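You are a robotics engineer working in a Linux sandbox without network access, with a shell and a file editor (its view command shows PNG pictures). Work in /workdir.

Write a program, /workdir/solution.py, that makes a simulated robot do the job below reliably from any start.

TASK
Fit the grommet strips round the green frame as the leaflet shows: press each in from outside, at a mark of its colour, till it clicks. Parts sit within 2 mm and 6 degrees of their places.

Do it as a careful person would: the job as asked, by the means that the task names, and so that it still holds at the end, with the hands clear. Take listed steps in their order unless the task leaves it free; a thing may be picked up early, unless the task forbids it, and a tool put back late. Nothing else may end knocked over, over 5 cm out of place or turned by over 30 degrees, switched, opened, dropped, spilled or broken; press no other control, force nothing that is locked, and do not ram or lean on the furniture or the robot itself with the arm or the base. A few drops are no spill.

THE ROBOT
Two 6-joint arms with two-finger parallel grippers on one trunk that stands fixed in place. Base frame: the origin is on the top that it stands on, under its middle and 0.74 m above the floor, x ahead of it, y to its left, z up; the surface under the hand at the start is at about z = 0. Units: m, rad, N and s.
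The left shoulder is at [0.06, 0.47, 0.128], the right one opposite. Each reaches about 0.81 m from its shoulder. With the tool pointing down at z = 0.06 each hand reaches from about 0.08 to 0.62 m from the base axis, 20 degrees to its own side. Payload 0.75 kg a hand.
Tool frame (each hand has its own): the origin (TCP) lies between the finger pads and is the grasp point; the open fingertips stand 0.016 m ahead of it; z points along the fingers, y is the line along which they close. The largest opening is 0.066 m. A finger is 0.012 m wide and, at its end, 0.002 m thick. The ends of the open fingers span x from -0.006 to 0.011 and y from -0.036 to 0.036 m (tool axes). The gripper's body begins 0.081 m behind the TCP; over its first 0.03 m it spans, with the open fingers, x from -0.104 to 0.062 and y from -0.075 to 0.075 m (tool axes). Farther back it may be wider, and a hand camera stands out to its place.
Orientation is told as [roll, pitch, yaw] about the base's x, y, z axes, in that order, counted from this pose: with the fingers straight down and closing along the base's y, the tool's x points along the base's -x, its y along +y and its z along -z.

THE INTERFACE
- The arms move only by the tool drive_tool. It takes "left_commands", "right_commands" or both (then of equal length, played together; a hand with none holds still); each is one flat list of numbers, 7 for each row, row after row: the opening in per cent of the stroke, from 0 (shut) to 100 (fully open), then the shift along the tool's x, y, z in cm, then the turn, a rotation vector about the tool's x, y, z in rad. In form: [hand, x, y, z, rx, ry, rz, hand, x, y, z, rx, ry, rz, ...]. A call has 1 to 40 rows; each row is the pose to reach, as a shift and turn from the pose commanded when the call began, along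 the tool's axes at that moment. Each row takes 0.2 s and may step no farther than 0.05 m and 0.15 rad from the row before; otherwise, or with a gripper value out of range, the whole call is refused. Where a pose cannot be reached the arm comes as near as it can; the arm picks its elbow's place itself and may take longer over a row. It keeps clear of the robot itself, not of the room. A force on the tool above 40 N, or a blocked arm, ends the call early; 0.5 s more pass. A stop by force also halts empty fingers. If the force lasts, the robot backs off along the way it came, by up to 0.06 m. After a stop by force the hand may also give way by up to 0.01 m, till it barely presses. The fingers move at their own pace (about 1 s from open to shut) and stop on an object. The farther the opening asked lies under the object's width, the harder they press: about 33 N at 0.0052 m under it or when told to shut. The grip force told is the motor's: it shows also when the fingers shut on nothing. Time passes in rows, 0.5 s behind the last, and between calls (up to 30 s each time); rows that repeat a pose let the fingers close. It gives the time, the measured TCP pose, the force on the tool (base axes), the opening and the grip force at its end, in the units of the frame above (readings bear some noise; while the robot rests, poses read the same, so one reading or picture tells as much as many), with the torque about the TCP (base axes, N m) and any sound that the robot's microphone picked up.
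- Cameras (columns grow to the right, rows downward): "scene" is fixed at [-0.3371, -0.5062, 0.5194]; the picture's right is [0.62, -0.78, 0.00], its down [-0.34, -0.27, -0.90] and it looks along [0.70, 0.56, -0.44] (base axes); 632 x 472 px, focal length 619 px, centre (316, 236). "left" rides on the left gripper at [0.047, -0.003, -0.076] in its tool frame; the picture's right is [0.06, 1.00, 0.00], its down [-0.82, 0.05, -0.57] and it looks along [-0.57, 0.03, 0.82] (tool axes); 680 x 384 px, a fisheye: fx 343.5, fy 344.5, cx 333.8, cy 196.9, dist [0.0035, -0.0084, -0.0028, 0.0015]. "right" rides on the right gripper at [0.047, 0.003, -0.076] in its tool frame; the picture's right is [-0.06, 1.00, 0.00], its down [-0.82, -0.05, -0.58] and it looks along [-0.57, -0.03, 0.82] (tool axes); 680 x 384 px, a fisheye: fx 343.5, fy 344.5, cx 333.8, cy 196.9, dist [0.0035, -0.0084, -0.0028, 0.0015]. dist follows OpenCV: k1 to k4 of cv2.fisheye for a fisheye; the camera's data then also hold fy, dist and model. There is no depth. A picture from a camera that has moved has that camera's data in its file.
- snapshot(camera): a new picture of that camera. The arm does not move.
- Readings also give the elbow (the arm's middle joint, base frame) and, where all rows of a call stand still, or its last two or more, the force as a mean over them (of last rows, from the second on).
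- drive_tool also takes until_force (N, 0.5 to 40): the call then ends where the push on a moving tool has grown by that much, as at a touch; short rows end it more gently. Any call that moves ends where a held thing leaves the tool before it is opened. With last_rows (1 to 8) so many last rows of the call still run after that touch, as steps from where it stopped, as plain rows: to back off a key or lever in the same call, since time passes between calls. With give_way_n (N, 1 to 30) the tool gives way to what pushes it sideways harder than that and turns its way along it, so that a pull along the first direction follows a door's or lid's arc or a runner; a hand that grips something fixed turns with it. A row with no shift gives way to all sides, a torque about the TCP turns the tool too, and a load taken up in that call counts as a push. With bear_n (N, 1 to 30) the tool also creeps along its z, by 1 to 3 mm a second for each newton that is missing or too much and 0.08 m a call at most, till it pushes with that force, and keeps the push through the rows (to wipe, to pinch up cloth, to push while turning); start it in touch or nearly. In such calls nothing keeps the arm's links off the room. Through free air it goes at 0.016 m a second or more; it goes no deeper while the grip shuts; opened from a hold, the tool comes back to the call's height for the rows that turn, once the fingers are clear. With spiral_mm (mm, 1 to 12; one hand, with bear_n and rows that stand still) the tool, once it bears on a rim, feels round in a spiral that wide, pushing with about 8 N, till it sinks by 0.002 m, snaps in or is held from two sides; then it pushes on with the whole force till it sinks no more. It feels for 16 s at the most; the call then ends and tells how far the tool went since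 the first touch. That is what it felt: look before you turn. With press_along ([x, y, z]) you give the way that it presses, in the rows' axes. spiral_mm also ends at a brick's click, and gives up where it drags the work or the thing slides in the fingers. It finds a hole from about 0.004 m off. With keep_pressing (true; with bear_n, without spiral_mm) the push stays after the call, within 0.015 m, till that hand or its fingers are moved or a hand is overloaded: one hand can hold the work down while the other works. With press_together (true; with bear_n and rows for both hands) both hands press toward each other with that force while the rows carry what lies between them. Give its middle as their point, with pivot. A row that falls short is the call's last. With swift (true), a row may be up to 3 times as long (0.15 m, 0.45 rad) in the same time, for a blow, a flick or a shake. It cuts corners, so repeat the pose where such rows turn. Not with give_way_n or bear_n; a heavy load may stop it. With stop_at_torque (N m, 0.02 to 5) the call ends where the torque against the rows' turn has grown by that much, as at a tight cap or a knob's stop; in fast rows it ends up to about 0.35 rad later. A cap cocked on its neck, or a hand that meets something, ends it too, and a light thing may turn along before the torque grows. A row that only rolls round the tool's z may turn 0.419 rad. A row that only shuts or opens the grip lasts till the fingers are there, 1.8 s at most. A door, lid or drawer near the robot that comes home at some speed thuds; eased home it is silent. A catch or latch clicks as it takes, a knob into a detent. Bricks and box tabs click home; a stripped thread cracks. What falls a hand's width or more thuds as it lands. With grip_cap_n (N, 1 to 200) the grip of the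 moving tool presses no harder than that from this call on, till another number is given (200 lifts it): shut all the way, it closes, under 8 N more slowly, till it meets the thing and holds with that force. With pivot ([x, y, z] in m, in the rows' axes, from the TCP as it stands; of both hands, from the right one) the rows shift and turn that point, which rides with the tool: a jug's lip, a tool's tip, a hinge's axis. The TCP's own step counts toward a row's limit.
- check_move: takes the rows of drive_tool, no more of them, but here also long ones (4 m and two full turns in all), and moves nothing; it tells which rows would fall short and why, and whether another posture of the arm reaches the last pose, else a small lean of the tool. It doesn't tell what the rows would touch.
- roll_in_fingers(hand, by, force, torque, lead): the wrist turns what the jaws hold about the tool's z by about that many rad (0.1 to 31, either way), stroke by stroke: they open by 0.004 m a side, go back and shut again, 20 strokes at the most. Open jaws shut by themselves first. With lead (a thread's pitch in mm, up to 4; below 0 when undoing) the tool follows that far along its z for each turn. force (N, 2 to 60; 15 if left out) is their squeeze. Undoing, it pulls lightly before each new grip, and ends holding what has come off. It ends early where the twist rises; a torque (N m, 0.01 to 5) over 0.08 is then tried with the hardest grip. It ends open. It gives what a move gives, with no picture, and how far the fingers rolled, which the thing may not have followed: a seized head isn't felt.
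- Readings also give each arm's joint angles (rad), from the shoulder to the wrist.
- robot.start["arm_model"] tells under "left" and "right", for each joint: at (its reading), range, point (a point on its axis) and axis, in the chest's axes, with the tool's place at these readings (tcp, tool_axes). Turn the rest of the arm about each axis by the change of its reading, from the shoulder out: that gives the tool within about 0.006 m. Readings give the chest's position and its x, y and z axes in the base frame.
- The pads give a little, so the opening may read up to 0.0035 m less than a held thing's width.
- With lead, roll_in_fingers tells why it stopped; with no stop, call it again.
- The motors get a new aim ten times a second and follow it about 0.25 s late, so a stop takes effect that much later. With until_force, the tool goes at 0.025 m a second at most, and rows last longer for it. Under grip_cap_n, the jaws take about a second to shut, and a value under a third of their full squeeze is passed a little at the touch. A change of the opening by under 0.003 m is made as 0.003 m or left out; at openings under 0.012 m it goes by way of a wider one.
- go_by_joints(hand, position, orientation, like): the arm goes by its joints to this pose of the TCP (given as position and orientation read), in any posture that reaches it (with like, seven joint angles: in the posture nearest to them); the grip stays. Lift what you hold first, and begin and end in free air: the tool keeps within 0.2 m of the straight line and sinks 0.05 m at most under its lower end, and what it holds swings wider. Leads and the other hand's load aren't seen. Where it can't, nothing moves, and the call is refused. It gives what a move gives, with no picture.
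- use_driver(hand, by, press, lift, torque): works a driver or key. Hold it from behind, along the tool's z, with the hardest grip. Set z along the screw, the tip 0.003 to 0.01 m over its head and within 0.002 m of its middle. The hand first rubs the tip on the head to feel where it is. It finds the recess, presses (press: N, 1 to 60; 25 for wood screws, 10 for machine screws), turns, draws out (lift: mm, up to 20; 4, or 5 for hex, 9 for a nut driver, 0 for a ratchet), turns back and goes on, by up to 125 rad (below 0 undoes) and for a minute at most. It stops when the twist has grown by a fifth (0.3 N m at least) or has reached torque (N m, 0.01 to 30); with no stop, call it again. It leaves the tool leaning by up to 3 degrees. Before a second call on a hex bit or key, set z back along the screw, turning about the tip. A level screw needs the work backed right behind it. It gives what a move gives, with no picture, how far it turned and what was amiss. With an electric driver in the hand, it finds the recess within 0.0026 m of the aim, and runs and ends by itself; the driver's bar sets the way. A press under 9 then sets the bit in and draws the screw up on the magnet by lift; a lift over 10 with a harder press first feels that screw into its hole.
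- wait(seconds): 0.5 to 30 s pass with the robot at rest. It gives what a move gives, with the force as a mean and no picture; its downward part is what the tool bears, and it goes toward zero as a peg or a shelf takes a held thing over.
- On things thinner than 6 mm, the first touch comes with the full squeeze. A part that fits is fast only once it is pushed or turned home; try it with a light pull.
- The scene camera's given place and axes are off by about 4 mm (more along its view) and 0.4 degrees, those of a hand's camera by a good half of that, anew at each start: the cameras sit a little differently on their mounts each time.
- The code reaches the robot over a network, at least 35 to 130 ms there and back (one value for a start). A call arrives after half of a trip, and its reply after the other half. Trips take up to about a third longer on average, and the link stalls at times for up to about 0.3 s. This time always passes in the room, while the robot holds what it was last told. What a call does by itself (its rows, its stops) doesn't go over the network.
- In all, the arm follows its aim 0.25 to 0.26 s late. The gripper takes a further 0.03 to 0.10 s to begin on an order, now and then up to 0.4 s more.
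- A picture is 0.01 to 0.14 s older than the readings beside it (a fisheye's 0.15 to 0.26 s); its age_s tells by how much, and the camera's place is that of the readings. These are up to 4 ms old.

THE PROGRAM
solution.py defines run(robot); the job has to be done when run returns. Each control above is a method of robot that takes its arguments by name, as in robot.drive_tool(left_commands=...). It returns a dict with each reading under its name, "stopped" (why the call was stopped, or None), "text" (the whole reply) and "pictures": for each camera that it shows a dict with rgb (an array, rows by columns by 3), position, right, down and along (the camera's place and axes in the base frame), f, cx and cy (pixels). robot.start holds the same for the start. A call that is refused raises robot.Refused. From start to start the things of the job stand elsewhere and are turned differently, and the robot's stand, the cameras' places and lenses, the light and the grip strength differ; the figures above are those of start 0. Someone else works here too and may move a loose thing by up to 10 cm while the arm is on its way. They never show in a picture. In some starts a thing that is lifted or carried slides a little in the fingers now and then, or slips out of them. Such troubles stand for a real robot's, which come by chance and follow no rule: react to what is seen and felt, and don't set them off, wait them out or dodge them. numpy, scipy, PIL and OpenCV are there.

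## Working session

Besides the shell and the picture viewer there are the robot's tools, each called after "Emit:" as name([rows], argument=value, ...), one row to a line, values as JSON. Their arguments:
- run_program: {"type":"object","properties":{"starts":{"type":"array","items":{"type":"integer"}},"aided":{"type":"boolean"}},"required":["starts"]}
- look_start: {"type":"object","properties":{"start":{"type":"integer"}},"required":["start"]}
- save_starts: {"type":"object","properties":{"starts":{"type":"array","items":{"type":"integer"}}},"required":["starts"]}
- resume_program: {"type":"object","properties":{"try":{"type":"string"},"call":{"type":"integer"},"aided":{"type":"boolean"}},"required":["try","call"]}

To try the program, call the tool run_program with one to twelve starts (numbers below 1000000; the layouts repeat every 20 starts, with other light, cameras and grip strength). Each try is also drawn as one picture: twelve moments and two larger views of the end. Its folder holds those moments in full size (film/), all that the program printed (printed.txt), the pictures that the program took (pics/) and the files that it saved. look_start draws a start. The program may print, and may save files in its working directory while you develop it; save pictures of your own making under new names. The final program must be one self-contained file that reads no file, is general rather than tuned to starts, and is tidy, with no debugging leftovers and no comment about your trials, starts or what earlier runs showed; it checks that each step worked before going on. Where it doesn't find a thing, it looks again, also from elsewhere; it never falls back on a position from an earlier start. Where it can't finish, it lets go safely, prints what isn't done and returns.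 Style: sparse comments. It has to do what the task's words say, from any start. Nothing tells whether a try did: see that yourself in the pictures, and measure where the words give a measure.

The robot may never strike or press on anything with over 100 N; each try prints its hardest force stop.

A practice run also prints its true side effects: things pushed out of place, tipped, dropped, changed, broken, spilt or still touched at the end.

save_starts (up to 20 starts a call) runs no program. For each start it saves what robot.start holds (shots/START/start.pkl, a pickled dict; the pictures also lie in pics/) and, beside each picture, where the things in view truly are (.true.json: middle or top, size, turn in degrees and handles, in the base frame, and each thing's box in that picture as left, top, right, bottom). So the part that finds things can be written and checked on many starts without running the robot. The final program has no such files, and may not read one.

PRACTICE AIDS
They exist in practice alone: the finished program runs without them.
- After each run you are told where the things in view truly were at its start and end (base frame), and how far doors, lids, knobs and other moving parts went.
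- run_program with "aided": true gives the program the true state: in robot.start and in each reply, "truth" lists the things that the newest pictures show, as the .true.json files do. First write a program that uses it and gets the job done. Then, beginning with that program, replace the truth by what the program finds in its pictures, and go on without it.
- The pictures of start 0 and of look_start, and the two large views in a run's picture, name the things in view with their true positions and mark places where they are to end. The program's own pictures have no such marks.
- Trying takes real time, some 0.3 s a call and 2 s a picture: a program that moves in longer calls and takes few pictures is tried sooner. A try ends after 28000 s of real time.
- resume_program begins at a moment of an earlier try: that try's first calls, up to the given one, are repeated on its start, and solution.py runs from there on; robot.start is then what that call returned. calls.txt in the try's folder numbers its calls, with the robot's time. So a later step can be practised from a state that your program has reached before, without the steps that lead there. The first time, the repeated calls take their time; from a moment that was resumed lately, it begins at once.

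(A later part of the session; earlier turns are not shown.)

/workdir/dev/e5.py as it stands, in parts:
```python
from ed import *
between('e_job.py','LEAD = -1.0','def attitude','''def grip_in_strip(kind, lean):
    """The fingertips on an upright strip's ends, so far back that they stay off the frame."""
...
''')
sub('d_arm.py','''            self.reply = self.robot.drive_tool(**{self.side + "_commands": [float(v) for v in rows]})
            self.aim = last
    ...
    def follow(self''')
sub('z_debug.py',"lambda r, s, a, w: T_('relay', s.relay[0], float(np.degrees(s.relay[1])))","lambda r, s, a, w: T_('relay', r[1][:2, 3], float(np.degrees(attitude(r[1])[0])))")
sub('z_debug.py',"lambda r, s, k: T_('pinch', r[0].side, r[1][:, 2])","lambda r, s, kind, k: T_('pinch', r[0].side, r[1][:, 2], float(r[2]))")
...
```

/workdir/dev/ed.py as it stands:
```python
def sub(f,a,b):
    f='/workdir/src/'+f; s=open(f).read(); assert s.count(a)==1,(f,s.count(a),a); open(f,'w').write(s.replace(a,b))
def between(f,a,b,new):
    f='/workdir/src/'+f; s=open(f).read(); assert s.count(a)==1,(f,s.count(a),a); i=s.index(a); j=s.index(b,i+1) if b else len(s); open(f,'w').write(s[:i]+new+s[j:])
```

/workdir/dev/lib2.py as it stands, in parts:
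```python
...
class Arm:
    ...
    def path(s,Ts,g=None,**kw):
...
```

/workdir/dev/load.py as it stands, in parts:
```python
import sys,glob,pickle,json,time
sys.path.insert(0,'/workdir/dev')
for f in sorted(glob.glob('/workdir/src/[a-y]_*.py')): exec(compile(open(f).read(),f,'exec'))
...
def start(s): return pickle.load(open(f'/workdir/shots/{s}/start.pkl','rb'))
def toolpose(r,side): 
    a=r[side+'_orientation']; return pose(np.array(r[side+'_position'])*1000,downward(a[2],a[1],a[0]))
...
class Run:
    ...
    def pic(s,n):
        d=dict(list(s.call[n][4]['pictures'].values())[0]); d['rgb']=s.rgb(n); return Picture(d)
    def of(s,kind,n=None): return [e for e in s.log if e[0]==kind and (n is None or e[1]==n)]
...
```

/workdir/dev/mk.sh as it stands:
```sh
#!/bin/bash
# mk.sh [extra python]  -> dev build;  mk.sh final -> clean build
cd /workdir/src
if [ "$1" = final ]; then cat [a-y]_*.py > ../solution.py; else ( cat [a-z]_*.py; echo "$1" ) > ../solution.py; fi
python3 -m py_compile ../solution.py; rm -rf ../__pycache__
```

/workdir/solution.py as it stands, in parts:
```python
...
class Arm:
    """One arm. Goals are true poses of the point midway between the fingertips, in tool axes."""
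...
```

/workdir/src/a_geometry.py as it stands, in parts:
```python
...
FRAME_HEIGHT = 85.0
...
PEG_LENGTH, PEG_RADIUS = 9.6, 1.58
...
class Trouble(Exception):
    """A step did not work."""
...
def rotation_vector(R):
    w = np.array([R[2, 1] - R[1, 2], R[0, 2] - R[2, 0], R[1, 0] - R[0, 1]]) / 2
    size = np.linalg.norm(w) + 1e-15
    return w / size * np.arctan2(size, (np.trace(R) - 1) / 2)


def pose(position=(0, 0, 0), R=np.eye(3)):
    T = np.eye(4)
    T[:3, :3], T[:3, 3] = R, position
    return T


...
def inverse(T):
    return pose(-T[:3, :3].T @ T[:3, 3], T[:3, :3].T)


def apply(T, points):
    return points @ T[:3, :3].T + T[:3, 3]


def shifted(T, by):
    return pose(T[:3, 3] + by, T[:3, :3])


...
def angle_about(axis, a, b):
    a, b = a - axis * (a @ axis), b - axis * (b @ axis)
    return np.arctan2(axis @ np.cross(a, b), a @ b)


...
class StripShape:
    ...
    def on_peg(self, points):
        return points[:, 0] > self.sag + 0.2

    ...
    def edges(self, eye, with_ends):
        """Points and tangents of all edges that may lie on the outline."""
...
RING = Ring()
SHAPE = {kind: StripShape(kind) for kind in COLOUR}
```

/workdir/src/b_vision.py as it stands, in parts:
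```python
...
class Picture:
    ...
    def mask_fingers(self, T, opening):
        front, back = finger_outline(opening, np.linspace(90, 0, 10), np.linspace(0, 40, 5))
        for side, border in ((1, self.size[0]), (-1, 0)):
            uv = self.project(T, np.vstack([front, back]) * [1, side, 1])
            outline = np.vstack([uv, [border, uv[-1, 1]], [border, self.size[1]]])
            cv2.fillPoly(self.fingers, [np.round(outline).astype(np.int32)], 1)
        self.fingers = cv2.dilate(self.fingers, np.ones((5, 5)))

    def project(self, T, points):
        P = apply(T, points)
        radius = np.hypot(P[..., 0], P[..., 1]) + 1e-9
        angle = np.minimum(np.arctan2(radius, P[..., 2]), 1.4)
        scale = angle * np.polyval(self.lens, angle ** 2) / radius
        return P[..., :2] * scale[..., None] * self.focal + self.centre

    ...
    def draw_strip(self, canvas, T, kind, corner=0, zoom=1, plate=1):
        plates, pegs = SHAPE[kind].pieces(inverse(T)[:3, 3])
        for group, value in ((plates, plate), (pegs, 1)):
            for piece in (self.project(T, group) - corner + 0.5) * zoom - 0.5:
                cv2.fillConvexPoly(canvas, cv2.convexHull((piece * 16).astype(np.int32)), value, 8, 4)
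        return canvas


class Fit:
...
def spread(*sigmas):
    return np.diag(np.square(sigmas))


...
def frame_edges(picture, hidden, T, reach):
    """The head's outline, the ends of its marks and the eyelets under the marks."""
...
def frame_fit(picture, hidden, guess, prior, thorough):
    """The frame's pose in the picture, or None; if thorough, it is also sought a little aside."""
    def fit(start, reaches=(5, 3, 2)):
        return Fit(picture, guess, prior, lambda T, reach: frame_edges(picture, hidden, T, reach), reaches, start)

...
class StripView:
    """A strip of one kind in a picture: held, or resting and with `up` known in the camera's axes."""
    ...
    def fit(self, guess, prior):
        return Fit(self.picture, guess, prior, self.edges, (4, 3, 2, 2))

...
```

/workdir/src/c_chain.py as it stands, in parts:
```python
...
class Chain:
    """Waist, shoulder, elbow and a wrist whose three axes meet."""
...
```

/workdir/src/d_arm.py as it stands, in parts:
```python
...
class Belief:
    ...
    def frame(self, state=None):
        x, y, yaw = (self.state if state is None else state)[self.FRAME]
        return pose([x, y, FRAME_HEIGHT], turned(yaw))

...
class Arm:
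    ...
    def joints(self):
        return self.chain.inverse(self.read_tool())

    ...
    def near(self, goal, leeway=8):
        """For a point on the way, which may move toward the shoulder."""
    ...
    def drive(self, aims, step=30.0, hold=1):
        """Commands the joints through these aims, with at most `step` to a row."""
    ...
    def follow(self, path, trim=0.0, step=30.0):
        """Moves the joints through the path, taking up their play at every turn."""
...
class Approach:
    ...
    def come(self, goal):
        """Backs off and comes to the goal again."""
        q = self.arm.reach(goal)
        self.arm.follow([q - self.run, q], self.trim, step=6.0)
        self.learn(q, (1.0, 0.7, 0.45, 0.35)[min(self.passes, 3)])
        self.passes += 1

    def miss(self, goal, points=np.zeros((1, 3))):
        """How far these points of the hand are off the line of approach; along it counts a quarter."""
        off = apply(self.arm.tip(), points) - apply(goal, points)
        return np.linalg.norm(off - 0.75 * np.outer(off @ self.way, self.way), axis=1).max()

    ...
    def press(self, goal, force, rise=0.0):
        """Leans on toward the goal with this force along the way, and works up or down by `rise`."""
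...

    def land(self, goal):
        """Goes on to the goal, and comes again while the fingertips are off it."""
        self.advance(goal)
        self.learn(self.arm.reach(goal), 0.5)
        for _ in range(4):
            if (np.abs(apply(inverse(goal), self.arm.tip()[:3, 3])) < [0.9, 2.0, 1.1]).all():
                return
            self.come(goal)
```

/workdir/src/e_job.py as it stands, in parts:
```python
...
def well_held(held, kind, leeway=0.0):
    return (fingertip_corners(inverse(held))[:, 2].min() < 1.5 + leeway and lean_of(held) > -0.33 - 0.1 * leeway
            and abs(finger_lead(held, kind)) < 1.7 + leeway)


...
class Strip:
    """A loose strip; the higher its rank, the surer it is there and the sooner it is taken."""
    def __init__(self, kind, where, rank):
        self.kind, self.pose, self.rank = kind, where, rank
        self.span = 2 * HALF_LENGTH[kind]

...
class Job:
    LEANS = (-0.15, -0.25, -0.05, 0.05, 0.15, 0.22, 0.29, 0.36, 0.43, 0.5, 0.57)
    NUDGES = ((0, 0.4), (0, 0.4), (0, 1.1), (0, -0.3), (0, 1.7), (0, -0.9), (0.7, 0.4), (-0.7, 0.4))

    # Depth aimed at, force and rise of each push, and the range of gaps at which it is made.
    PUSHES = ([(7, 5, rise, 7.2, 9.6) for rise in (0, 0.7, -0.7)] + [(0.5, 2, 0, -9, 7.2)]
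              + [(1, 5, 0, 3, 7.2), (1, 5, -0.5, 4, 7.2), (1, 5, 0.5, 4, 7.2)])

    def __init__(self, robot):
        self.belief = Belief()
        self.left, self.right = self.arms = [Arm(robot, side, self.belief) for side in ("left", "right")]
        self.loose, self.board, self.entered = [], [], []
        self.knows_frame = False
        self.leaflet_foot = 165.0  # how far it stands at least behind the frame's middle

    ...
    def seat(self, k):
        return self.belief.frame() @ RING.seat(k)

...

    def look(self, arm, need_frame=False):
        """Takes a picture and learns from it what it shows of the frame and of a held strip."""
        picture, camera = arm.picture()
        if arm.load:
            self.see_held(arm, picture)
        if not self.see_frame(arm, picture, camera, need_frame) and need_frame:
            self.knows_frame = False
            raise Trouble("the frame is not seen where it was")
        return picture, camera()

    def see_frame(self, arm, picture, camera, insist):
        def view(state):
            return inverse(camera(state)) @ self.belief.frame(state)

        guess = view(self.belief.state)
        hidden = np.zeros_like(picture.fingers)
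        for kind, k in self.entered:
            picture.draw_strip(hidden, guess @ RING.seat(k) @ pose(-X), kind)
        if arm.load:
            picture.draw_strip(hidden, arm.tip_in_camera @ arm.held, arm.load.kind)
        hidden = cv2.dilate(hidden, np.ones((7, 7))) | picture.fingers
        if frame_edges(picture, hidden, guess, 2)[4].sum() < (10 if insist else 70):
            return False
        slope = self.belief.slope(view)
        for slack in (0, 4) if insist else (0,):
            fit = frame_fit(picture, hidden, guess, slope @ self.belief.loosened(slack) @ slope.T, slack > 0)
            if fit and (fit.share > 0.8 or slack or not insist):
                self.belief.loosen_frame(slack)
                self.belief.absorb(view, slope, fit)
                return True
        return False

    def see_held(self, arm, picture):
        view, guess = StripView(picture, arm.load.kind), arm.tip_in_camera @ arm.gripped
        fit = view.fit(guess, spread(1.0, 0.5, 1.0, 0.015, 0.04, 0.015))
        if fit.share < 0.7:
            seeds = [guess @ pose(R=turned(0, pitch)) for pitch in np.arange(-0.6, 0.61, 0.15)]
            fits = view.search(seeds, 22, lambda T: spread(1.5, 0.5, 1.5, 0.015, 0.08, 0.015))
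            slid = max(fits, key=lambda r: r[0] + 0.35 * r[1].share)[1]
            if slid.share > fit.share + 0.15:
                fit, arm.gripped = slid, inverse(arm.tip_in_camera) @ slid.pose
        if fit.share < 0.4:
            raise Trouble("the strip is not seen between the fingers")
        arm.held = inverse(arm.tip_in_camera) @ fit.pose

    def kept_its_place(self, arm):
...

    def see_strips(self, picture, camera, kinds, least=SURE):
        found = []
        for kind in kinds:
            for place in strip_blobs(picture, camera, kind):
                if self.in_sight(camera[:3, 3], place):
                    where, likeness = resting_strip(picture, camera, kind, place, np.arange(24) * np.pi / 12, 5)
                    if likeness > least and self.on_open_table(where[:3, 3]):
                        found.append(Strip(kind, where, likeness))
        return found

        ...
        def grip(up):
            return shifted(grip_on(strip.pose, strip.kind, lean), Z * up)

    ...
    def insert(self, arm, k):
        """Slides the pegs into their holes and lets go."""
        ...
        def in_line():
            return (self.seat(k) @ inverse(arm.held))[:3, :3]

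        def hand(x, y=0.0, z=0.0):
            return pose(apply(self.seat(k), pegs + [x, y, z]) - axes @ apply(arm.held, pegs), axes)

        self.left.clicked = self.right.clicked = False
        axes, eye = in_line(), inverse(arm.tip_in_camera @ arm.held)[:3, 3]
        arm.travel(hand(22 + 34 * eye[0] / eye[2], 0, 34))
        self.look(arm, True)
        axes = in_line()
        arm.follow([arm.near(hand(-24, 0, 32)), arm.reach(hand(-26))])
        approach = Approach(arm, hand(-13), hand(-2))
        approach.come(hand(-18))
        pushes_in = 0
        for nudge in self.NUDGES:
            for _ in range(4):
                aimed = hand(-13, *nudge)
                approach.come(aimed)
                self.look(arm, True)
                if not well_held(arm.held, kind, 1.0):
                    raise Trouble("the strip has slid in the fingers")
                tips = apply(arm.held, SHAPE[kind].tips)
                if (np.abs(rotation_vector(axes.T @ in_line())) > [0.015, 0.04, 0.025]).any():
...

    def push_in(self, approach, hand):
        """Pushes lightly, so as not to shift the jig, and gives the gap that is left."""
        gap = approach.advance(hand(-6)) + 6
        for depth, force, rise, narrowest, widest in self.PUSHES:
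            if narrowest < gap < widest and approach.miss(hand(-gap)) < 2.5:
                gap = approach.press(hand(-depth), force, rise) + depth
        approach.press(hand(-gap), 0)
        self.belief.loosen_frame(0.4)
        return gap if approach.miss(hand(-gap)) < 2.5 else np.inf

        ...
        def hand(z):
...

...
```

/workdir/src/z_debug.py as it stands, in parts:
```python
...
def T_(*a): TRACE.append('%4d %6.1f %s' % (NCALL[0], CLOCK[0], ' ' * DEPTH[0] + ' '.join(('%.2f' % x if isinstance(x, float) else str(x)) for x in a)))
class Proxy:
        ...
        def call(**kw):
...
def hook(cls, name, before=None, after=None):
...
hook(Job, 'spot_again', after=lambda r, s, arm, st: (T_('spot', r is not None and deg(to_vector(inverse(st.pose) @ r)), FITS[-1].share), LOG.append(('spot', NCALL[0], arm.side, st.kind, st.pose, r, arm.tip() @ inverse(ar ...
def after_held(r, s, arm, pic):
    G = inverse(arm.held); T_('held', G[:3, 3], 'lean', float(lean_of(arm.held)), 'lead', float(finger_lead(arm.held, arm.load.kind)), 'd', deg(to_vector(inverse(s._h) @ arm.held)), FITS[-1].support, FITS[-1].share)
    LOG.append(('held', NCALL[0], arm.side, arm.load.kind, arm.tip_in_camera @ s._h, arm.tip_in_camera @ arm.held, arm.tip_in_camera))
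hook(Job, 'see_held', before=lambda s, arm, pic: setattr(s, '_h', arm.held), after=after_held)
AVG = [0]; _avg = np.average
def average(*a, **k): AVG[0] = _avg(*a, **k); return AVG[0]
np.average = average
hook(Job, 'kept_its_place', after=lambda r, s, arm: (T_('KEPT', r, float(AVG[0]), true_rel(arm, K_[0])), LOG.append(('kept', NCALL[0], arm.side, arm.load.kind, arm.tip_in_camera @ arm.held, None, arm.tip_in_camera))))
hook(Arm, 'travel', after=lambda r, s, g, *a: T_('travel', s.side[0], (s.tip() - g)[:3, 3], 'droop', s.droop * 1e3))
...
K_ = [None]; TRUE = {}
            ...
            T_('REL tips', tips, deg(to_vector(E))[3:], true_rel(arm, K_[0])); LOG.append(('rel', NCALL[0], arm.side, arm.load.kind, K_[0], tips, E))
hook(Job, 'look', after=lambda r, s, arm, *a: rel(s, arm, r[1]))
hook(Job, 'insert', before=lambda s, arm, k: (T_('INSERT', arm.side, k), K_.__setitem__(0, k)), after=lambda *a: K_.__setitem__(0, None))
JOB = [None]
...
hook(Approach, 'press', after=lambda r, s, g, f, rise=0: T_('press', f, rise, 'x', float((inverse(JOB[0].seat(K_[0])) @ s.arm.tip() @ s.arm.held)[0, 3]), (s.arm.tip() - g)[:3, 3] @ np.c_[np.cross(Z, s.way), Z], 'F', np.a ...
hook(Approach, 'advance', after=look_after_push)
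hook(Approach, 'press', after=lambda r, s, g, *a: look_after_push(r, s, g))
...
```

```bash
cd /workdir/dev; cat > /tmp/e1.py <<'E'
import sys; sys.path.insert(0,'/workdir/dev')
from ed import *
J='e_job.py'
between(J,'    NUDGES = ','    def __init__(self, robot):','''    NUDGES = ((0, 0), (0, 0.5), (0, 1.1), (0, -0.6), (0, 1.7), (0.7, 0.3), (-0.7, 0.3), (0, -1.2))

    # Depth aimed at, force and rise of each push, and the range of gaps at which it is made.
    PUSHES = ([(7, 5, rise, 7.2, 10) for rise in (0, 0.7, -0.7)] + [(1.5, 2, 0, -9, 7.2)]
              + [(2, 5, 0, 3.5, 7.2), (2, 5, -0.5, 4, 7.2), (2, 5, 0.5, 4, 7.2)])

''')
sub(J,'''        self.knows_frame = False
        self.leaflet''','''        self.hole_heights = []  # arm, place and how high the arm took itself to be with the pegs in
        self.knows_frame = False
        self.leaflet''')
between(J,'    def look(self, arm, need_frame=False):','        if frame_edges(picture, hidden, guess, 2)','''    def look(self, arm, need_frame=False, leeway=0.0):
        """Takes a picture and learns from it what it shows of the frame and of a held strip."""
        picture, camera = arm.picture()
        if arm.load:
            self.see_held(arm, picture, leeway)
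        if not self.see_frame(arm, picture, camera, need_frame) and need_frame:
            self.knows_frame = False
            raise Trouble("the frame is not seen where it was")
        return picture, camera()

    def hidden(self, arm, picture, frame):
        """The pixels in which fingers and strips cover the frame."""
        mask = np.zeros_like(picture.fingers)
        for kind, k in self.entered:
            picture.draw_strip(mask, frame @ RING.seat(k) @ pose(-X), kind)
        if arm.load:
            picture.draw_strip(mask, arm.tip_in_camera @ arm.held, arm.load.kind)
        return cv2.dilate(mask, np.ones((7, 7))) | picture.fingers

    def see_frame(self, arm, picture, camera, insist):
        def view(state):
            return inverse(camera(state)) @ self.belief.frame(state)

        guess = view(self.belief.state)
        hidden = self.hidden(arm, picture, guess)
''')
sub(J,'''    def see_held(self, arm, picture):
''','''    def see_held(self, arm, picture, leeway):
        """Updates the held strip's pose, if it has shifted by more than `leeway` pixels."""
''')
between(J,'''        arm.held = inverse(arm.tip_in_camera) @ fit.pose
''','    def see_strips','''        now, before = (picture.project(T, view.shape.corners) for T in (fit.pose, arm.tip_in_camera @ arm.held))
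        if np.linalg.norm(now - before, axis=1).max() > leeway:
            arm.held = inverse(arm.tip_in_camera) @ fit.pose

    def looks_entered(self, arm, k):
        """Whether the strip has neither turned in the fingers nor pushed the frame before it."""
        picture, strip = arm.picture()[0], arm.tip_in_camera @ arm.held
        pushed = strip @ pose(X * PEG_LENGTH) @ inverse(RING.seat(k))
        prior = spread(1, 1, 1, 0.002, 0.002, 0.004)
        if frame_fit(picture, self.hidden(arm, picture, pushed), pushed, prior, False):
            return False
        view = StripView(picture, arm.load.kind)
        points, _, _, offset, weight = view.edges(strip, 6)
        return np.average(np.abs(offset) < 4.5, weights=weight * ~view.shape.on_peg(points) + 1e-6) > 0.55

''')
between(J,'''        pushes_in = 0
''','    def push_in','''        nearby = [z for other, place, z in self.hole_heights if other is arm and abs(place - k) < 7]
        pushes_in = 0
        for nudge in self.NUDGES + np.array([0, 0.15 + 0.6 * nearby[-1] if nearby else 0.45]):
            for _ in range(4):
                aimed = hand(-13, *nudge)
                approach.come(aimed)
                self.look(arm, True, leeway=1.5)
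                if not well_held(arm.held, kind, 1.0):
                    raise Trouble("the strip has slid in the fingers")
                tips = apply(arm.held, SHAPE[kind].tips)
                if (np.abs(rotation_vector(axes.T @ in_line())) > [0.015, 0.04, 0.025]).any():
                    axes = in_line()
                elif approach.miss(hand(-13, *nudge), tips) < 1.0 and approach.miss(aimed, tips) < 1.2:
                    break
            entered = self.push_in(approach, lambda x: hand(x, *nudge)) < 4
            pushes_in += entered
            if entered and (pushes_in > 3 or self.looks_entered(arm, k)):
                self.hole_heights.append((arm, k, apply(arm.tip() @ arm.held, pegs)[2] - FRAME_HEIGHT))
                self.entered.append((kind, k))
                opening, arm.load = arm.load.span + 18, None
                arm.grip(opening)
                here, out = arm.tip(), -self.seat(k)[:3, 0]
                arm.follow([arm.near(shifted(here, 3 * out + Z * up)) for up in (10, 24)], approach.trim, step=8.0)
                return
            approach.come(hand(-16))
        raise Trouble("the pegs did not find their holes")

''')
sub(J,'''        approach.press(hand(-gap), 0)
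''','''        approach.relax()
''')
sub('d_arm.py','''    def land(self, goal):''','''    def relax(self):
        """Takes the load off every joint where it stands."""
        self.arm.drive([self.arm.joints() + self.trim], step=4.0)

    def land(self, goal):''')
Z='z_debug.py'
sub(Z,"def after_held(r, s, arm, pic):","def after_held(r, s, arm, pic, lw):")
sub(Z,"before=lambda s, arm, pic: setattr(s, '_h'","before=lambda s, arm, pic, lw: setattr(s, '_h'")
sub(Z,"hook(Job, 'kept_its_place', after=lambda r, s, arm:","hook(Job, 'looks_entered', before=lambda *a: AVG.__setitem__(0, -1), after=lambda r, s, arm, k:")
sub(Z,"hook(Job, 'look', after=lambda r, s, arm, *a:","hook(Job, 'look', after=lambda r, s, arm, *a, **k:")
sub(Z,"hook(Approach, 'advance', after=look_after_push)","hook(Approach, 'relax', after=lambda r, s: T_('press 0 0 x', float((inverse(JOB[0].seat(K_[0])) @ s.arm.tip() @ s.arm.held)[0, 3]), apply(inverse(JOB[0].seat(K_[0])) @ s.arm.tip() @ s.arm.held, SHAPE[s.arm.load.kind].tips.mean(0))[1:], 'F', np.array(s.arm.reply[s.arm.side + '_force'])))\nhook(Approach, 'advance', after=look_after_push)")
E
python3 /tmp/e1.py; cat ed.py | head -20; cat > t80.py <<'E'
from load import *
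def test(r,n,k):
    e=[e for e in r.of('frame') if e[1]<n and e[3] and e[11][1] is not None][-1]
    tip=e[7]; kind,held=e[11][3]; p=r.pic(n); p.mask_fingers(tip,e[11][4])
    arm=type('A',(),dict(tip_in_camera=tip,held=held,load=Strip(kind,None,1))); j=Job.__new__(Job); j.entered=e[11][2]
    pushed=tip@held@pose(X*PEG_LENGTH)@inverse(RING.seat(k))
    f=frame_fit(p,j.hidden(arm,p,pushed),pushed,spread(1,1,1,.002,.002,.004),False)
    return f and (round(f.share,2),f.support)
pos=neg=0; 
for d in sorted(glob.glob('/workdir/runs/03[89]_*')):
    r=Run(d.split('/')[-1]); ks=[(int(l.split()[0]),float(l.split()[4])) for l in open(d+'/trace.txt') if 'INSERT' in l]
    for e in r.of('kept'):
        k=[k for n,k in ks if n<e[1]][-1]; f=test(r,e[1],k); pos+=1
        if f: print('false alarm',d[-7:],e[1],k,f)
r=Run('040'); out=[]
for l in open(r.dir+'/trace.txt'):
    if 'REL tips' in l and -11.5<float(l.split('[')[1].split()[0])<-9.0: out.append(bool(test(r,int(l.split()[0]),4)))
print(pos,'blocked found',sum(out),len(out))
E
python3 t80.py
```

```text
def sub(f,a,b):
    f='/workdir/src/'+f; s=open(f).read(); assert s.count(a)==1,(f,s.count(a),a); open(f,'w').write(s.replace(a,b))
def between(f,a,b,new):
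    f='/workdir/src/'+f; s=open(f).read(); assert s.count(a)==1,(f,s.count(a),a); i=s.index(a); j=s.index(b,i+1) if b else len(s); open(f,'w').write(s[:i]+new+s[j:])
false alarm start13 232 -29.0 (np.float64(0.55), np.float64(39.0))
false alarm _start2 266 -23.0 (np.float64(0.66), np.float64(61.0))
169 blocked found 59 65
```

```bash
cd /workdir/dev; python3 - <<'E'
from ed import *
sub('e_job.py','''        prior = spread(1, 1, 1, 0.002, 0.002, 0.004)
        if frame_fit(picture, self.hidden(arm, picture, pushed), pushed, prior, False):
''','''        fit = frame_fit(picture, self.hidden(arm, picture, pushed), pushed, spread(1, 1, 1, 0.002, 0.002, 0.004), False)
        if fit and fit.share > 0.75:
''')
E
sed -i 's/return f and (round/return f and f.share>.75 and (round/' t80.py; python3 t80.py
cat > /tmp/drop.py <<'E'
# forced slips: the fingers open for a moment somewhere on a carry
import random
DROPS = []
_travel = Arm.travel
def travel(s, goal, height=Arm.TRAVEL_HEIGHT):
    if not DROPS: DROPS.append(random.Random(int(abs(s.robot.start['left_position'][0]) * 1e5)))
    rnd = DROPS[0]
    if s.load and len(DROPS) <= NDROP and rnd.random() < PDROP:
        send = s.send
        def cut(poses):
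            del s.send
            i = rnd.randrange(1, len(poses)); send(poses[:i]); T_('FORCED DROP', s.side, s.tip()[:3, 3]); DROPS.append(1)
            s.grip(s.load.span + 6); s.grip(0)
            raise Trouble('the held thing left the tool')
        s.send = cut
    return _travel(s, goal, height)
Arm.travel = travel
E
cd ..; dev/mk.sh "PLACES = [PLACES[i] for i in (0,1,3,6,8,10,13)]
NDROP, PDROP = 4, 0.4
$(cat /tmp/drop.py)"; grep -n "mark_arcs" solution.py | head -3
```

```text
169 blocked found 53 65
109:    mark_arcs = np.array([k * PITCH for _, k in PLACES])
445:    marked = (np.abs(arc[:, None] - RING.mark_arcs) < RING.mark_halves + 2).any(1)
465:        centre, tangent, out = RING.at(RING.mark_arcs + end * RING.mark_halves)
```

Emit:
run_program(starts=[48,51,43,47])

```text
start 48: the program ran to its end; ended at 1031 s after 453 calls; force stops 0; side effects: none; picture: runs/041_start48/film.png
truly, at the start (base frame, m): frame jig middle [0.34, 0.309, 0.049], turned -90.0 degrees; short grommet strip middle [0.258, -0.313, 0.013], turned -90.0 degrees; short grommet strip middle [0.258, -0.251, 0.013], turned -90.0 degrees; medium grommet strip middle [0.316, -0.313, 0.013], turned -90.0 degrees; medium grommet strip middle [0.316, -0.251, 0.013], turned -90.0 degrees; long grommet strip middle [0.373, -0.302, 0.013], turned -90.0 degrees; long grommet strip middle [0.373, -0.22, 0.013], turned -90.0 degrees; long grommet strip middle [0.373, -0.138, 0.013], turned -90.0 degrees; long grommet strip middle [0.418, -0.302, 0.013], turned -90.0 degrees; long grommet strip middle [0.418, -0.22, 0.013], turned -90.0 degrees; long grommet strip middle [0.418, -0.138, 0.013], turned -90.0 degrees; medium grommet strip middle [0.316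, -0.189, 0.013], turned -90.0 degrees; medium grommet strip middle [0.316, -0.127, 0.013], turned -90.0 degrees; short grommet strip middle [0.258, -0.189, 0.013], turned -90.0 degrees; short grommet strip middle [0.258, -0.127, 0.013], turned -90.0 degrees; grommet strip board middle [0.325, -0.22, 0.006], turned -90.0 degrees
truly, at the end (base frame, m): frame jig middle [0.34, 0.309, 0.049], turned -90.0 degrees; short grommet strip middle [0.258, -0.313, 0.013], turned -90.0 degrees; short grommet strip middle [0.258, -0.251, 0.013], turned -90.0 degrees; medium grommet strip middle [0.316, -0.313, 0.013], turned -90.0 degrees; medium grommet strip middle [0.316, -0.251, 0.013], turned -90.0 degrees; long grommet strip middle [0.416, 0.01, 0.085], turned -132.0 degrees; long grommet strip middle [0.312, -0.019, 0.085], turned -15.0 degrees; long grommet strip middle [0.373, -0.138, 0.013], turned -90.0 degrees; long grommet strip middle [0.441, 0.06, 0.085], turned 76.0 degrees; long grommet strip middle [0.418, -0.22, 0.013], turned -90.0 degrees; long grommet strip middle [0.418, -0.138, 0.013], turned -90.0 degrees; medium grommet strip middle [0.235, 0.112, 0.085], turned -95.0 degrees; short grommet strip middle [0.303, 0.212, 0.085], turned -159.0 degrees; short grommet strip middle [0.409, 0.192, 0.085], turned 137.0 degrees; grommet strip board middle [0.325, -0.22, 0.006], turned -90.0 degrees; grommet leaflet middle [0.605, 0.062, 0.133], turned -89.0 degrees
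The black strip for hole 23: the held thing left the tool.
The black strip for hole 29: the held thing left the tool.
The black strip for hole 29: the held thing left the tool.
The black strip for hole 29: the held thing left the tool.
calls 453 sim 1030.9 real 429 cpu 27 done 7 troubles 4

start 51: the program ran to its end; ended at 104 s after 41 calls; force stops 0; side effects: none; picture: runs/041_start51/film.png
truly, at the start (base frame, m): frame jig middle [0.34, 0.259, 0.049], turned -90.0 degrees; short grommet strip middle [0.255, -0.363, 0.013], turned -92.0 degrees; short grommet strip middle [0.258, -0.301, 0.013], turned -92.0 degrees; medium grommet strip middle [0.313, -0.366, 0.013], turned -92.0 degrees; medium grommet strip middle [0.316, -0.304, 0.013], turned -92.0 degrees; long grommet strip middle [0.371, -0.357, 0.013], turned -92.0 degrees; long grommet strip middle [0.374, -0.275, 0.013], turned -92.0 degrees; long grommet strip middle [0.378, -0.193, 0.013], turned -92.0 degrees; long grommet strip middle [0.416, -0.359, 0.013], turned -92.0 degrees; long grommet strip middle [0.419, -0.277, 0.013], turned -92.0 degrees; long grommet strip middle [0.423, -0.195, 0.013], turned -92.0 degrees; medium grommet strip middle [0.318, -0.242, 0.013], turned -92.0 degrees; medium grommet strip middle [0.321, -0.18, 0.013], turned -92.0 degrees; short grommet strip middle [0.26, -0.239, 0.013], turned -92.0 degrees; short grommet strip middle [0.263, -0.177, 0.013], turned -92.0 degrees; grommet strip board middle [0.326, -0.273, 0.006], turned -92.0 degrees
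truly, at the end (base frame, m): frame jig middle [0.34, 0.259, 0.049], turned -90.0 degrees; short grommet strip middle [0.255, -0.363, 0.013], turned -92.0 degrees; short grommet strip middle [0.258, -0.301, 0.013], turned -92.0 degrees; medium grommet strip middle [0.313, -0.366, 0.013], turned -92.0 degrees; medium grommet strip middle [0.316, -0.304, 0.013], turned -92.0 degrees; long grommet strip middle [0.371, -0.357, 0.013], turned -92.0 degrees; long grommet strip middle [0.374, -0.275, 0.013], turned -92.0 degrees; long grommet strip middle [0.378, -0.193, 0.013], turned -92.0 degrees; long grommet strip middle [0.416, -0.359, 0.013], turned -92.0 degrees; long grommet strip middle [0.419, -0.277, 0.013], turned -92.0 degrees; long grommet strip middle [0.423, -0.195, 0.013], turned -92.0 degrees; medium grommet strip middle [0.318, -0.242, 0.013], turned -92.0 degrees; medium grommet strip middle [0.321, -0.18, 0.013], turned -92.0 degrees; short grommet strip middle [0.26, -0.239, 0.013], turned -92.0 degrees; short grommet strip middle [0.263, -0.177, 0.013], turned -92.0 degrees; grommet strip board middle [0.326, -0.273, 0.006], turned -92.0 degrees
Getting ready: a move was refused (commands must be a list of 7 to 280 entries).
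Getting ready: a move was refused (commands must be a list of 7 to 280 entries).
Getting ready: a move was refused (commands must be a list of 7 to 280 entries).
Not done: the black strip at hole 23.
Not done: the black strip at hole 29.
Not done: the black strip at hole -35.
Not done: the yellow strip at hole 17.5.
Not done: the yellow strip at hole -17.5.
Not done: the red strip at hole 8.
Not done: the red strip at hole -4.
calls 37 sim 103.6 real 45 cpu 7 done 0 troubles 4

start 43: the program ran to its end; ended at 2084 s after 883 calls; force stops 0; side effects: none; picture: runs/041_start43/film.png
truly, at the start (base frame, m): frame jig middle [0.29, 0.309, 0.049], turned -90.0 degrees; short grommet strip middle [0.233, -0.312, 0.013], turned -83.0 degrees; short grommet strip middle [0.226, -0.251, 0.013], turned -83.0 degrees; medium grommet strip middle [0.291, -0.305, 0.013], turned -83.0 degrees; medium grommet strip middle [0.283, -0.244, 0.013], turned -83.0 degrees; long grommet strip middle [0.346, -0.288, 0.013], turned -83.0 degrees; long grommet strip middle [0.336, -0.206, 0.013], turned -83.0 degrees; long grommet strip middle [0.327, -0.125, 0.013], turned -83.0 degrees; long grommet strip middle [0.391, -0.282, 0.013], turned -83.0 degrees; long grommet strip middle [0.381, -0.201, 0.013], turned -83.0 degrees; long grommet strip middle [0.371, -0.119, 0.013], turned -83.0 degrees; medium grommet strip middle [0.276, -0.182, 0.013], turned -83.0 degrees; medium grommet strip middle [0.268, -0.121, 0.013], turned -83.0 degrees; short grommet strip middle [0.218, -0.189, 0.013], turned -83.0 degrees; short grommet strip middle [0.211, -0.128, 0.013], turned -83.0 degrees; grommet strip board middle [0.289, -0.212, 0.006], turned -83.0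 degrees
truly, at the end (base frame, m): frame jig middle [0.29, 0.309, 0.049], turned -90.0 degrees; short grommet strip middle [0.233, -0.313, 0.013], turned -83.0 degrees; short grommet strip middle [0.226, -0.251, 0.013], turned -83.0 degrees; medium grommet strip middle [0.291, -0.306, 0.013], turned -83.0 degrees; medium grommet strip middle [0.185, 0.112, 0.085], turned -95.0 degrees; long grommet strip middle [0.346, -0.288, 0.013], turned -83.0 degrees; long grommet strip middle [0.391, 0.06, 0.085], turned 76.0 degrees; long grommet strip middle [0.366, 0.01, 0.085], turned -132.0 degrees; long grommet strip middle [0.391, -0.282, 0.013], turned -83.0 degrees; long grommet strip middle [0.262, -0.019, 0.085], turned -15.0 degrees; long grommet strip middle [0.371, -0.12, 0.013], turned -83.0 degrees; medium grommet strip middle [0.276, -0.182, 0.013], turned -83.0 degrees; short grommet strip middle [0.253, 0.212, 0.085], turned -159.0 degrees; short grommet strip middle [0.359, 0.192, 0.085], turned 137.0 degrees; grommet strip board middle [0.289, -0.212, 0.006], turned -83.0 degrees; grommet leaflet middle [0.569, 0.046, 0.133], turned -90.0 degrees
The black strip for hole 23: the held thing left the tool.
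The black strip for hole 23: the held thing left the tool.
The black strip for hole 23: the strip could not be taken in a good grip.
The black strip for hole 23: the strip could not be taken in a good grip.
The black strip for hole 23: the strip could not be taken in a good grip.
The black strip for hole 29: the held thing left the tool.
The black strip for hole 29: the held thing left the tool.
calls 883 sim 2083.7 real 883 cpu 60 done 7 troubles 7

start 47: the program ran to its end; ended at 1187 s after 493 calls; force stops 0; side effects: none; picture: runs/041_start47/film.png
truly, at the start (base frame, m): frame jig middle [0.275, 0.276, 0.049], turned -97.0 degrees; short grommet strip middle [0.208, -0.313, 0.013], turned -90.0 degrees; short grommet strip middle [0.208, -0.251, 0.013], turned -90.0 degrees; medium grommet strip middle [0.266, -0.313, 0.013], turned -90.0 degrees; medium grommet strip middle [0.266, -0.251, 0.013], turned -90.0 degrees; long grommet strip middle [0.323, -0.302, 0.013], turned -90.0 degrees; long grommet strip middle [0.323, -0.22, 0.013], turned -90.0 degrees; long grommet strip middle [0.323, -0.138, 0.013], turned -90.0 degrees; long grommet strip middle [0.368, -0.302, 0.013], turned -90.0 degrees; long grommet strip middle [0.368, -0.22, 0.013], turned -90.0 degrees; long grommet strip middle [0.368, -0.138, 0.013], turned -90.0 degrees; medium grommet strip middle [0.266, -0.189, 0.013], turned -90.0 degrees; medium grommet strip middle [0.266, -0.127, 0.013], turned -90.0 degrees; short grommet strip middle [0.208, -0.189, 0.013], turned -90.0 degrees; short grommet strip middle [0.208, -0.127, 0.013], turned -90.0 degrees; grommet strip board middle [0.275, -0.22, 0.006], turned -90.0 degrees
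truly, at the end (base frame, m): frame jig middle [0.275, 0.276, 0.049], turned -97.0 degrees; short grommet strip middle [0.208, -0.313, 0.013], turned -90.0 degrees; short grommet strip middle [0.208, -0.251, 0.013], turned -90.0 degrees; medium grommet strip middle [0.266, -0.313, 0.013], turned -90.0 degrees; medium grommet strip middle [0.267, -0.251, 0.013], turned -90.0 degrees; long grommet strip middle [0.324, -0.302, 0.013], turned -90.0 degrees; long grommet strip middle [0.347, 0.017, 0.085], turned -111.0 degrees; long grommet strip middle [0.324, -0.138, 0.013], turned -90.0 degrees; long grommet strip middle [0.316, -0.029, 0.085], turned 42.0 degrees; long grommet strip middle [0.209, -0.046, 0.085], turned -22.0 degrees; long grommet strip middle [0.369, -0.138, 0.013], turned -90.0 degrees; medium grommet strip middle [0.148, 0.093, 0.085], turned -101.0 degrees; medium grommet strip middle [0.357, 0.068, 0.085], turned 88.0 degrees; short grommet strip middle [0.227, 0.184, 0.085], turned -166.0 degrees; short grommet strip middle [0.33, 0.152, 0.085], turned 130.0 degrees; grommet strip board middle [0.276, -0.22, 0.006], turned -90.0 degrees
The black strip for hole 23: the held thing left the tool.
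The black strip for hole 23: the held thing left the tool.
The black strip for hole 23: the held thing left the tool.
The black strip for hole 23: the held thing left the tool.
calls 493 sim 1187.2 real 507 cpu 53 done 7 troubles 4
```

```bash
cd /workdir; sed 's/  */ /g' runs/041_start51/trace.txt | cut -c1-150 | sed -n 1,32p; cat src/c_chain.py
```

```text
 0 0.0 FIND_FRAME
 1 3.0 travel r [ 0.6 -1. -1.19] droop [-0.29 -0. ]
 2 6.6 travel l [ 11.93 -38.37 -204.37] droop [-0.84 1.96]
 4 11.4 travel l [ 86.9 -116.38 -209.59] droop [-1.67 3.93]
 8 25.9 travel l [ 170.03 -131.39 166.13] droop [-2.51 5.89]
 9 29.7 travel r [-0.43 0.98 -4.86] droop [-0.75 0.24]
 10 29.7 frame r True [ 2.42 -3.7 -2.56 2.14 4.03 7.31] 110.00 0.59 m2 6
 10 29.7 LEARN_ARM
 11 34.5 travel r [ 0.1 -0.06 -1.23] droop [-0.49 -0.23]
 13 43.2 travel l [-45.29 47.5 -60.42] droop [-3.38 7.83]
 15 46.6 travel l [ -67.62 -8.69 -111.19] droop [-4.22 9.8 ]
 17 48.5 !! left hand out of reach, approached as far as the arm can: row 4 (row 4: joint 5 at its end (1 is at the shoulder); short by 0.007 m and 0.
 17 48.5 TROUBLE travel a move was refused (commands must be a list of 7 to 280 entries)
 17 48.5 FIND_FRAME
 19 57.9 travel l [ 14.73 -25.5 -202.98] droop [-5.05 11.76]
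 21 62.8 travel l [ 85.05 -108.79 -203.13] droop [-5.89 13.73]
 25 77.5 travel l [ 163.2 -127.14 184.61] droop [-6.72 15.69]
 26 81.3 travel r [ 0.72 0.07 -4.43] droop [-0.89 -0.09]
 27 81.3 frame r True [-0.44 -0.38 0.15 -0.02 0.14 1.04] 137.00 0.80 m2 0
 27 81.3 LEARN_ARM
 28 85.9 travel r [ 0.13 -0.36 0.67] droop [-0.7 -0.11]
 30 94.8 travel l [-50.03 51.6 -41.67] droop [-7.6 17.63]
 32 98.2 travel l [-60.37 3.51 -96.28] droop [-8.43 19.59]
 34 100.1 !! left hand out of reach, approached as far as the arm can: row 4 (row 4: joint 5 at its end (1 is at the shoulder); short by 0.011 m and 0
 34 100.1 TROUBLE travel a move was refused (commands must be a list of 7 to 280 entries)
 34 100.1 FIND_FRAME
 35 101.3 !! left hand out of reach, approached as far as the arm can: row 2 (row 2: joint 5 at its end (1 is at the shoulder); short by 0.018 m and 0
 35 101.3 TROUBLE travel a move was refused (commands must be a list of 7 to 280 entries)
 35 101.3 CLEAR_HANDS
 36 102.4 !! left hand out of reach, approached as far as the arm can: row 2 (row 2: joint 5 at its end (1 is at the shoulder); short by 0.018 m and 0
 37 103.6 !! left hand out of reach, approached as far as the arm can: row 2 (row 2: joint 5 at its end (1 is at the shoulder); short by 0.018 m and 0
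 37 103.6 TROUBLE travel a move was refused (commands must be a list of 7 to 280 entries)
# ---------------------------------------------------------------- kinematics

class Chain:
    """Waist, shoulder, elbow and a wrist whose three axes meet."""

    joints = [0, 1, 3, 4, 5, 6]

    def __init__(self, start, side):
        model = start["arm_model"][side]
        chest = pose(np.array(start["chest position"]) * 1000, orthonormal(start["chest axes"]))
        self.home = np.array(model["at"])[self.joints]
        self.limits = np.array(model["range"])[self.joints]
        self.points = apply(chest, np.array(model["point"])[self.joints] * 1000)
        self.axes = unit(np.array(model["axis"])[self.joints]) @ chest[:3, :3].T
        self.tool = chest @ pose(np.array(model["tcp"]) * 1000, orthonormal(model["tool_axes"]))
        self.shoulder, self.elbow, self.wrist = self.points[[1, 2, 4]]
        self.wrist_in_tool = apply(inverse(self.tool), self.wrist)
        self.straight = self.home[2] - angle_about(self.axes[2], self.elbow - self.shoulder, self.wrist - self.elbow)

    def links(self, q):
        T, links = np.eye(4), []
        for axis, point, angle in zip(self.axes, self.points, q - self.home):
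            R = rotation(axis * angle)
            T = T @ pose(point - R @ point, R)
            links.append(T)
        return links

    def forward(self, q):
        return self.links(q)[-1] @ self.tool

    def inverse(self, T):
        return self.closed_form(T @ inverse(self.forward(self.closed_form(T))) @ T)

    def closed_form(self, T):
        a, change = self.axes, np.zeros(6)
        wrist = apply(T, self.wrist_in_tool) - self.shoulder
        upper, fore = self.elbow - self.shoulder, self.wrist - self.elbow
        change[0] = angle_about(a[0], upper + fore, wrist)
        bend = angle_about(a[2], upper, fore)
        cos = (wrist @ wrist - upper @ upper - fore @ fore) / (2 * np.linalg.norm(upper) * np.linalg.norm(fore))
        change[2] = np.sign(bend) * np.arccos(np.clip(cos, -1, 1)) - bend
        waist, elbow = rotation(a[0] * change[0]), rotation(a[2] * change[2])
        change[1] = angle_about(a[1], upper + elbow @ fore, waist.T @ wrist)
        R = (waist @ rotation(a[1] * change[1]) @ elbow).T @ T[:3, :3] @ self.tool[:3, :3].T
        bend = angle_about(a[4], a[3], a[5])
        change[4] = np.sign(bend) * np.arccos(np.clip(a[3] @ R @ a[5], -1, 1)) - bend
        pitch = rotation(a[4] * change[4])
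        change[3] = angle_about(a[3], pitch @ a[5], R @ a[5])
        change[5] = angle_about(a[5], a[4], (rotation(a[3] * change[3]) @ pitch).T @ R @ a[4])
        return wrap(self.home + change)

    def levers(self, q, point):
        """How far the point moves for a turn of each joint."""
        links = self.links(q)
        return np.array([np.cross(T[:3, :3] @ axis, point - apply(T, centre))
                         for T, axis, centre in zip(links, self.axes, self.points)])

    def moments(self, q):
        """The weight's moment about shoulder and elbow, roughly, in N m."""
        links = self.links(q)
        centres = [apply(links[1], (self.shoulder + self.elbow) / 2), apply(links[2], (self.elbow + self.wrist) / 2),
                   apply(links[5] @ self.tool, -130 * Z)]
        out = np.cross(links[0][:3, :3] @ self.axes[1], Z)
        upper, fore, hand = np.array(centres) @ out
        shoulder, elbow = self.shoulder @ out, apply(links[1], self.elbow) @ out
        return 0.0098 * np.abs([0.8 * upper + 0.7 * fore + hand - 2.5 * shoulder, 0.7 * fore + hand - 1.7 * elbow])
```

```bash
cd /workdir/dev; python3 - <<'E'
from load import *
r=Run('041_start51'); s=r.start
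print(s['left_joint angles'],s['left_position'],s['left_orientation']); m=s['arm_model']['left']; print(np.array(m['at']),np.array(m['range']).T)
ch=Chain(s,'left'); print(ch.home,ch.straight,ch.inverse(toolpose(s,'left')), angle_about(ch.axes[4],ch.axes[3],ch.axes[5]))
print(r.call[2][4]['left_joint angles'])
for i in range(20):
    t=start(i); print(i,np.array(t['left_joint angles'])[[0,1,3,4,5,6]],np.array(t['right_joint angles'])[[0,1,3,4,5,6]])
E
```

```text
[1.114, 0.88, 0.0, 0.141, 0.002, 2.154, 1.103] [0.2891, 0.005, 0.2305] [0.029, 0.016, -0.009]
[1.11 0.88 0.   0.14 0.   2.15 1.1 ] [[-3.05 -1.82  0.    0.03 -3.05 -1.83 -3.05]
 [ 3.05  1.22  0.    3.11  3.05  2.2   3.05]]
[1.11 0.88 0.14 0.   2.15 1.1 ] 0.19550189829376424 [1.11 0.87 0.17 0.   2.14 1.1 ] 2.154582605270976
[0.962, 1.133, 0.0, 0.398, 0.014, 2.162, 0.937]
0 [0.96 0.61 0.61 0.   1.94 0.95] [0.44 0.07 1.43 0.   1.66 0.43]
1 [0.94 0.52 0.78 0.   1.87 0.94] [0.88 0.18 1.14 0.   1.84 0.87]
2 [0.96 0.62 0.6  0.   1.94 0.95] [0.88 0.13 1.36 0.   1.67 0.87]
3 [1.09 0.62 0.48 0.   2.06 1.08] [0.87 0.07 1.44 0.   1.66 0.86]
4 [1.09 0.57 0.69 0.   1.91 1.09] [ 0.39  0.06  1.45 -0.    1.65  0.39]
5 [1.08 0.55 0.57 0.   2.04 1.07] [ 0.21 -0.04  1.56  0.    1.63  0.21]
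6 [ 0.   -0.05  1.47 -0.    1.75 -0.01] [ 0.55 -0.1   1.49  0.    1.76  0.55]
7 [0.97 0.71 0.43 0.   2.02 0.96] [0.86 0.01 1.41 0.   1.74 0.85]
8 [0.96 0.66 0.53 0.   1.98 0.95] [0.87 0.14 1.21 0.   1.81 0.87]
9 [0.92 0.38 1.   0.   1.78 0.92] [0.59 0.03 1.48 0.   1.65 0.59]
10 [0.94 0.5  0.81 0.   1.86 0.94] [0.69 0.07 1.44 0.   1.65 0.69]
11 [0.96 0.66 0.53 0.   1.98 0.95] [ 0.53 -0.12  1.66 -0.    1.62  0.53]
12 [0.96 0.61 0.63 0.   1.93 0.95] [ 0.87  0.06  1.38 -0.    1.72  0.86]
13 [1.11 0.68 0.49 0.   1.99 1.1 ] [ 0.41 -0.08  1.4   0.    1.84  0.41]
14 [0.94 0.47 0.86 0.   1.84 0.93] [ 0.86 -0.03  1.41  0.    1.78  0.85]
15 [0.97 0.7  0.45 0.   2.01 0.96] [ 0.64 -0.17  1.46  0.    1.86  0.63]
16 [1.09 0.65 0.39 0.   2.12 1.08] [0.88 0.13 1.37 0.   1.67 0.87]
17 [0.97 0.79 0.28 0.   2.09 0.96] [0.88 0.12 1.38 0.   1.67 0.87]
18 [0.95 0.59 0.65 0.   1.92 0.95] [ 0.32  0.01  1.51 -0.    1.64  0.32]
19 [1.09 0.55 0.72 0.   1.89 1.08] [ 0.28 -0.06  1.58 -0.    1.63  0.27]
```

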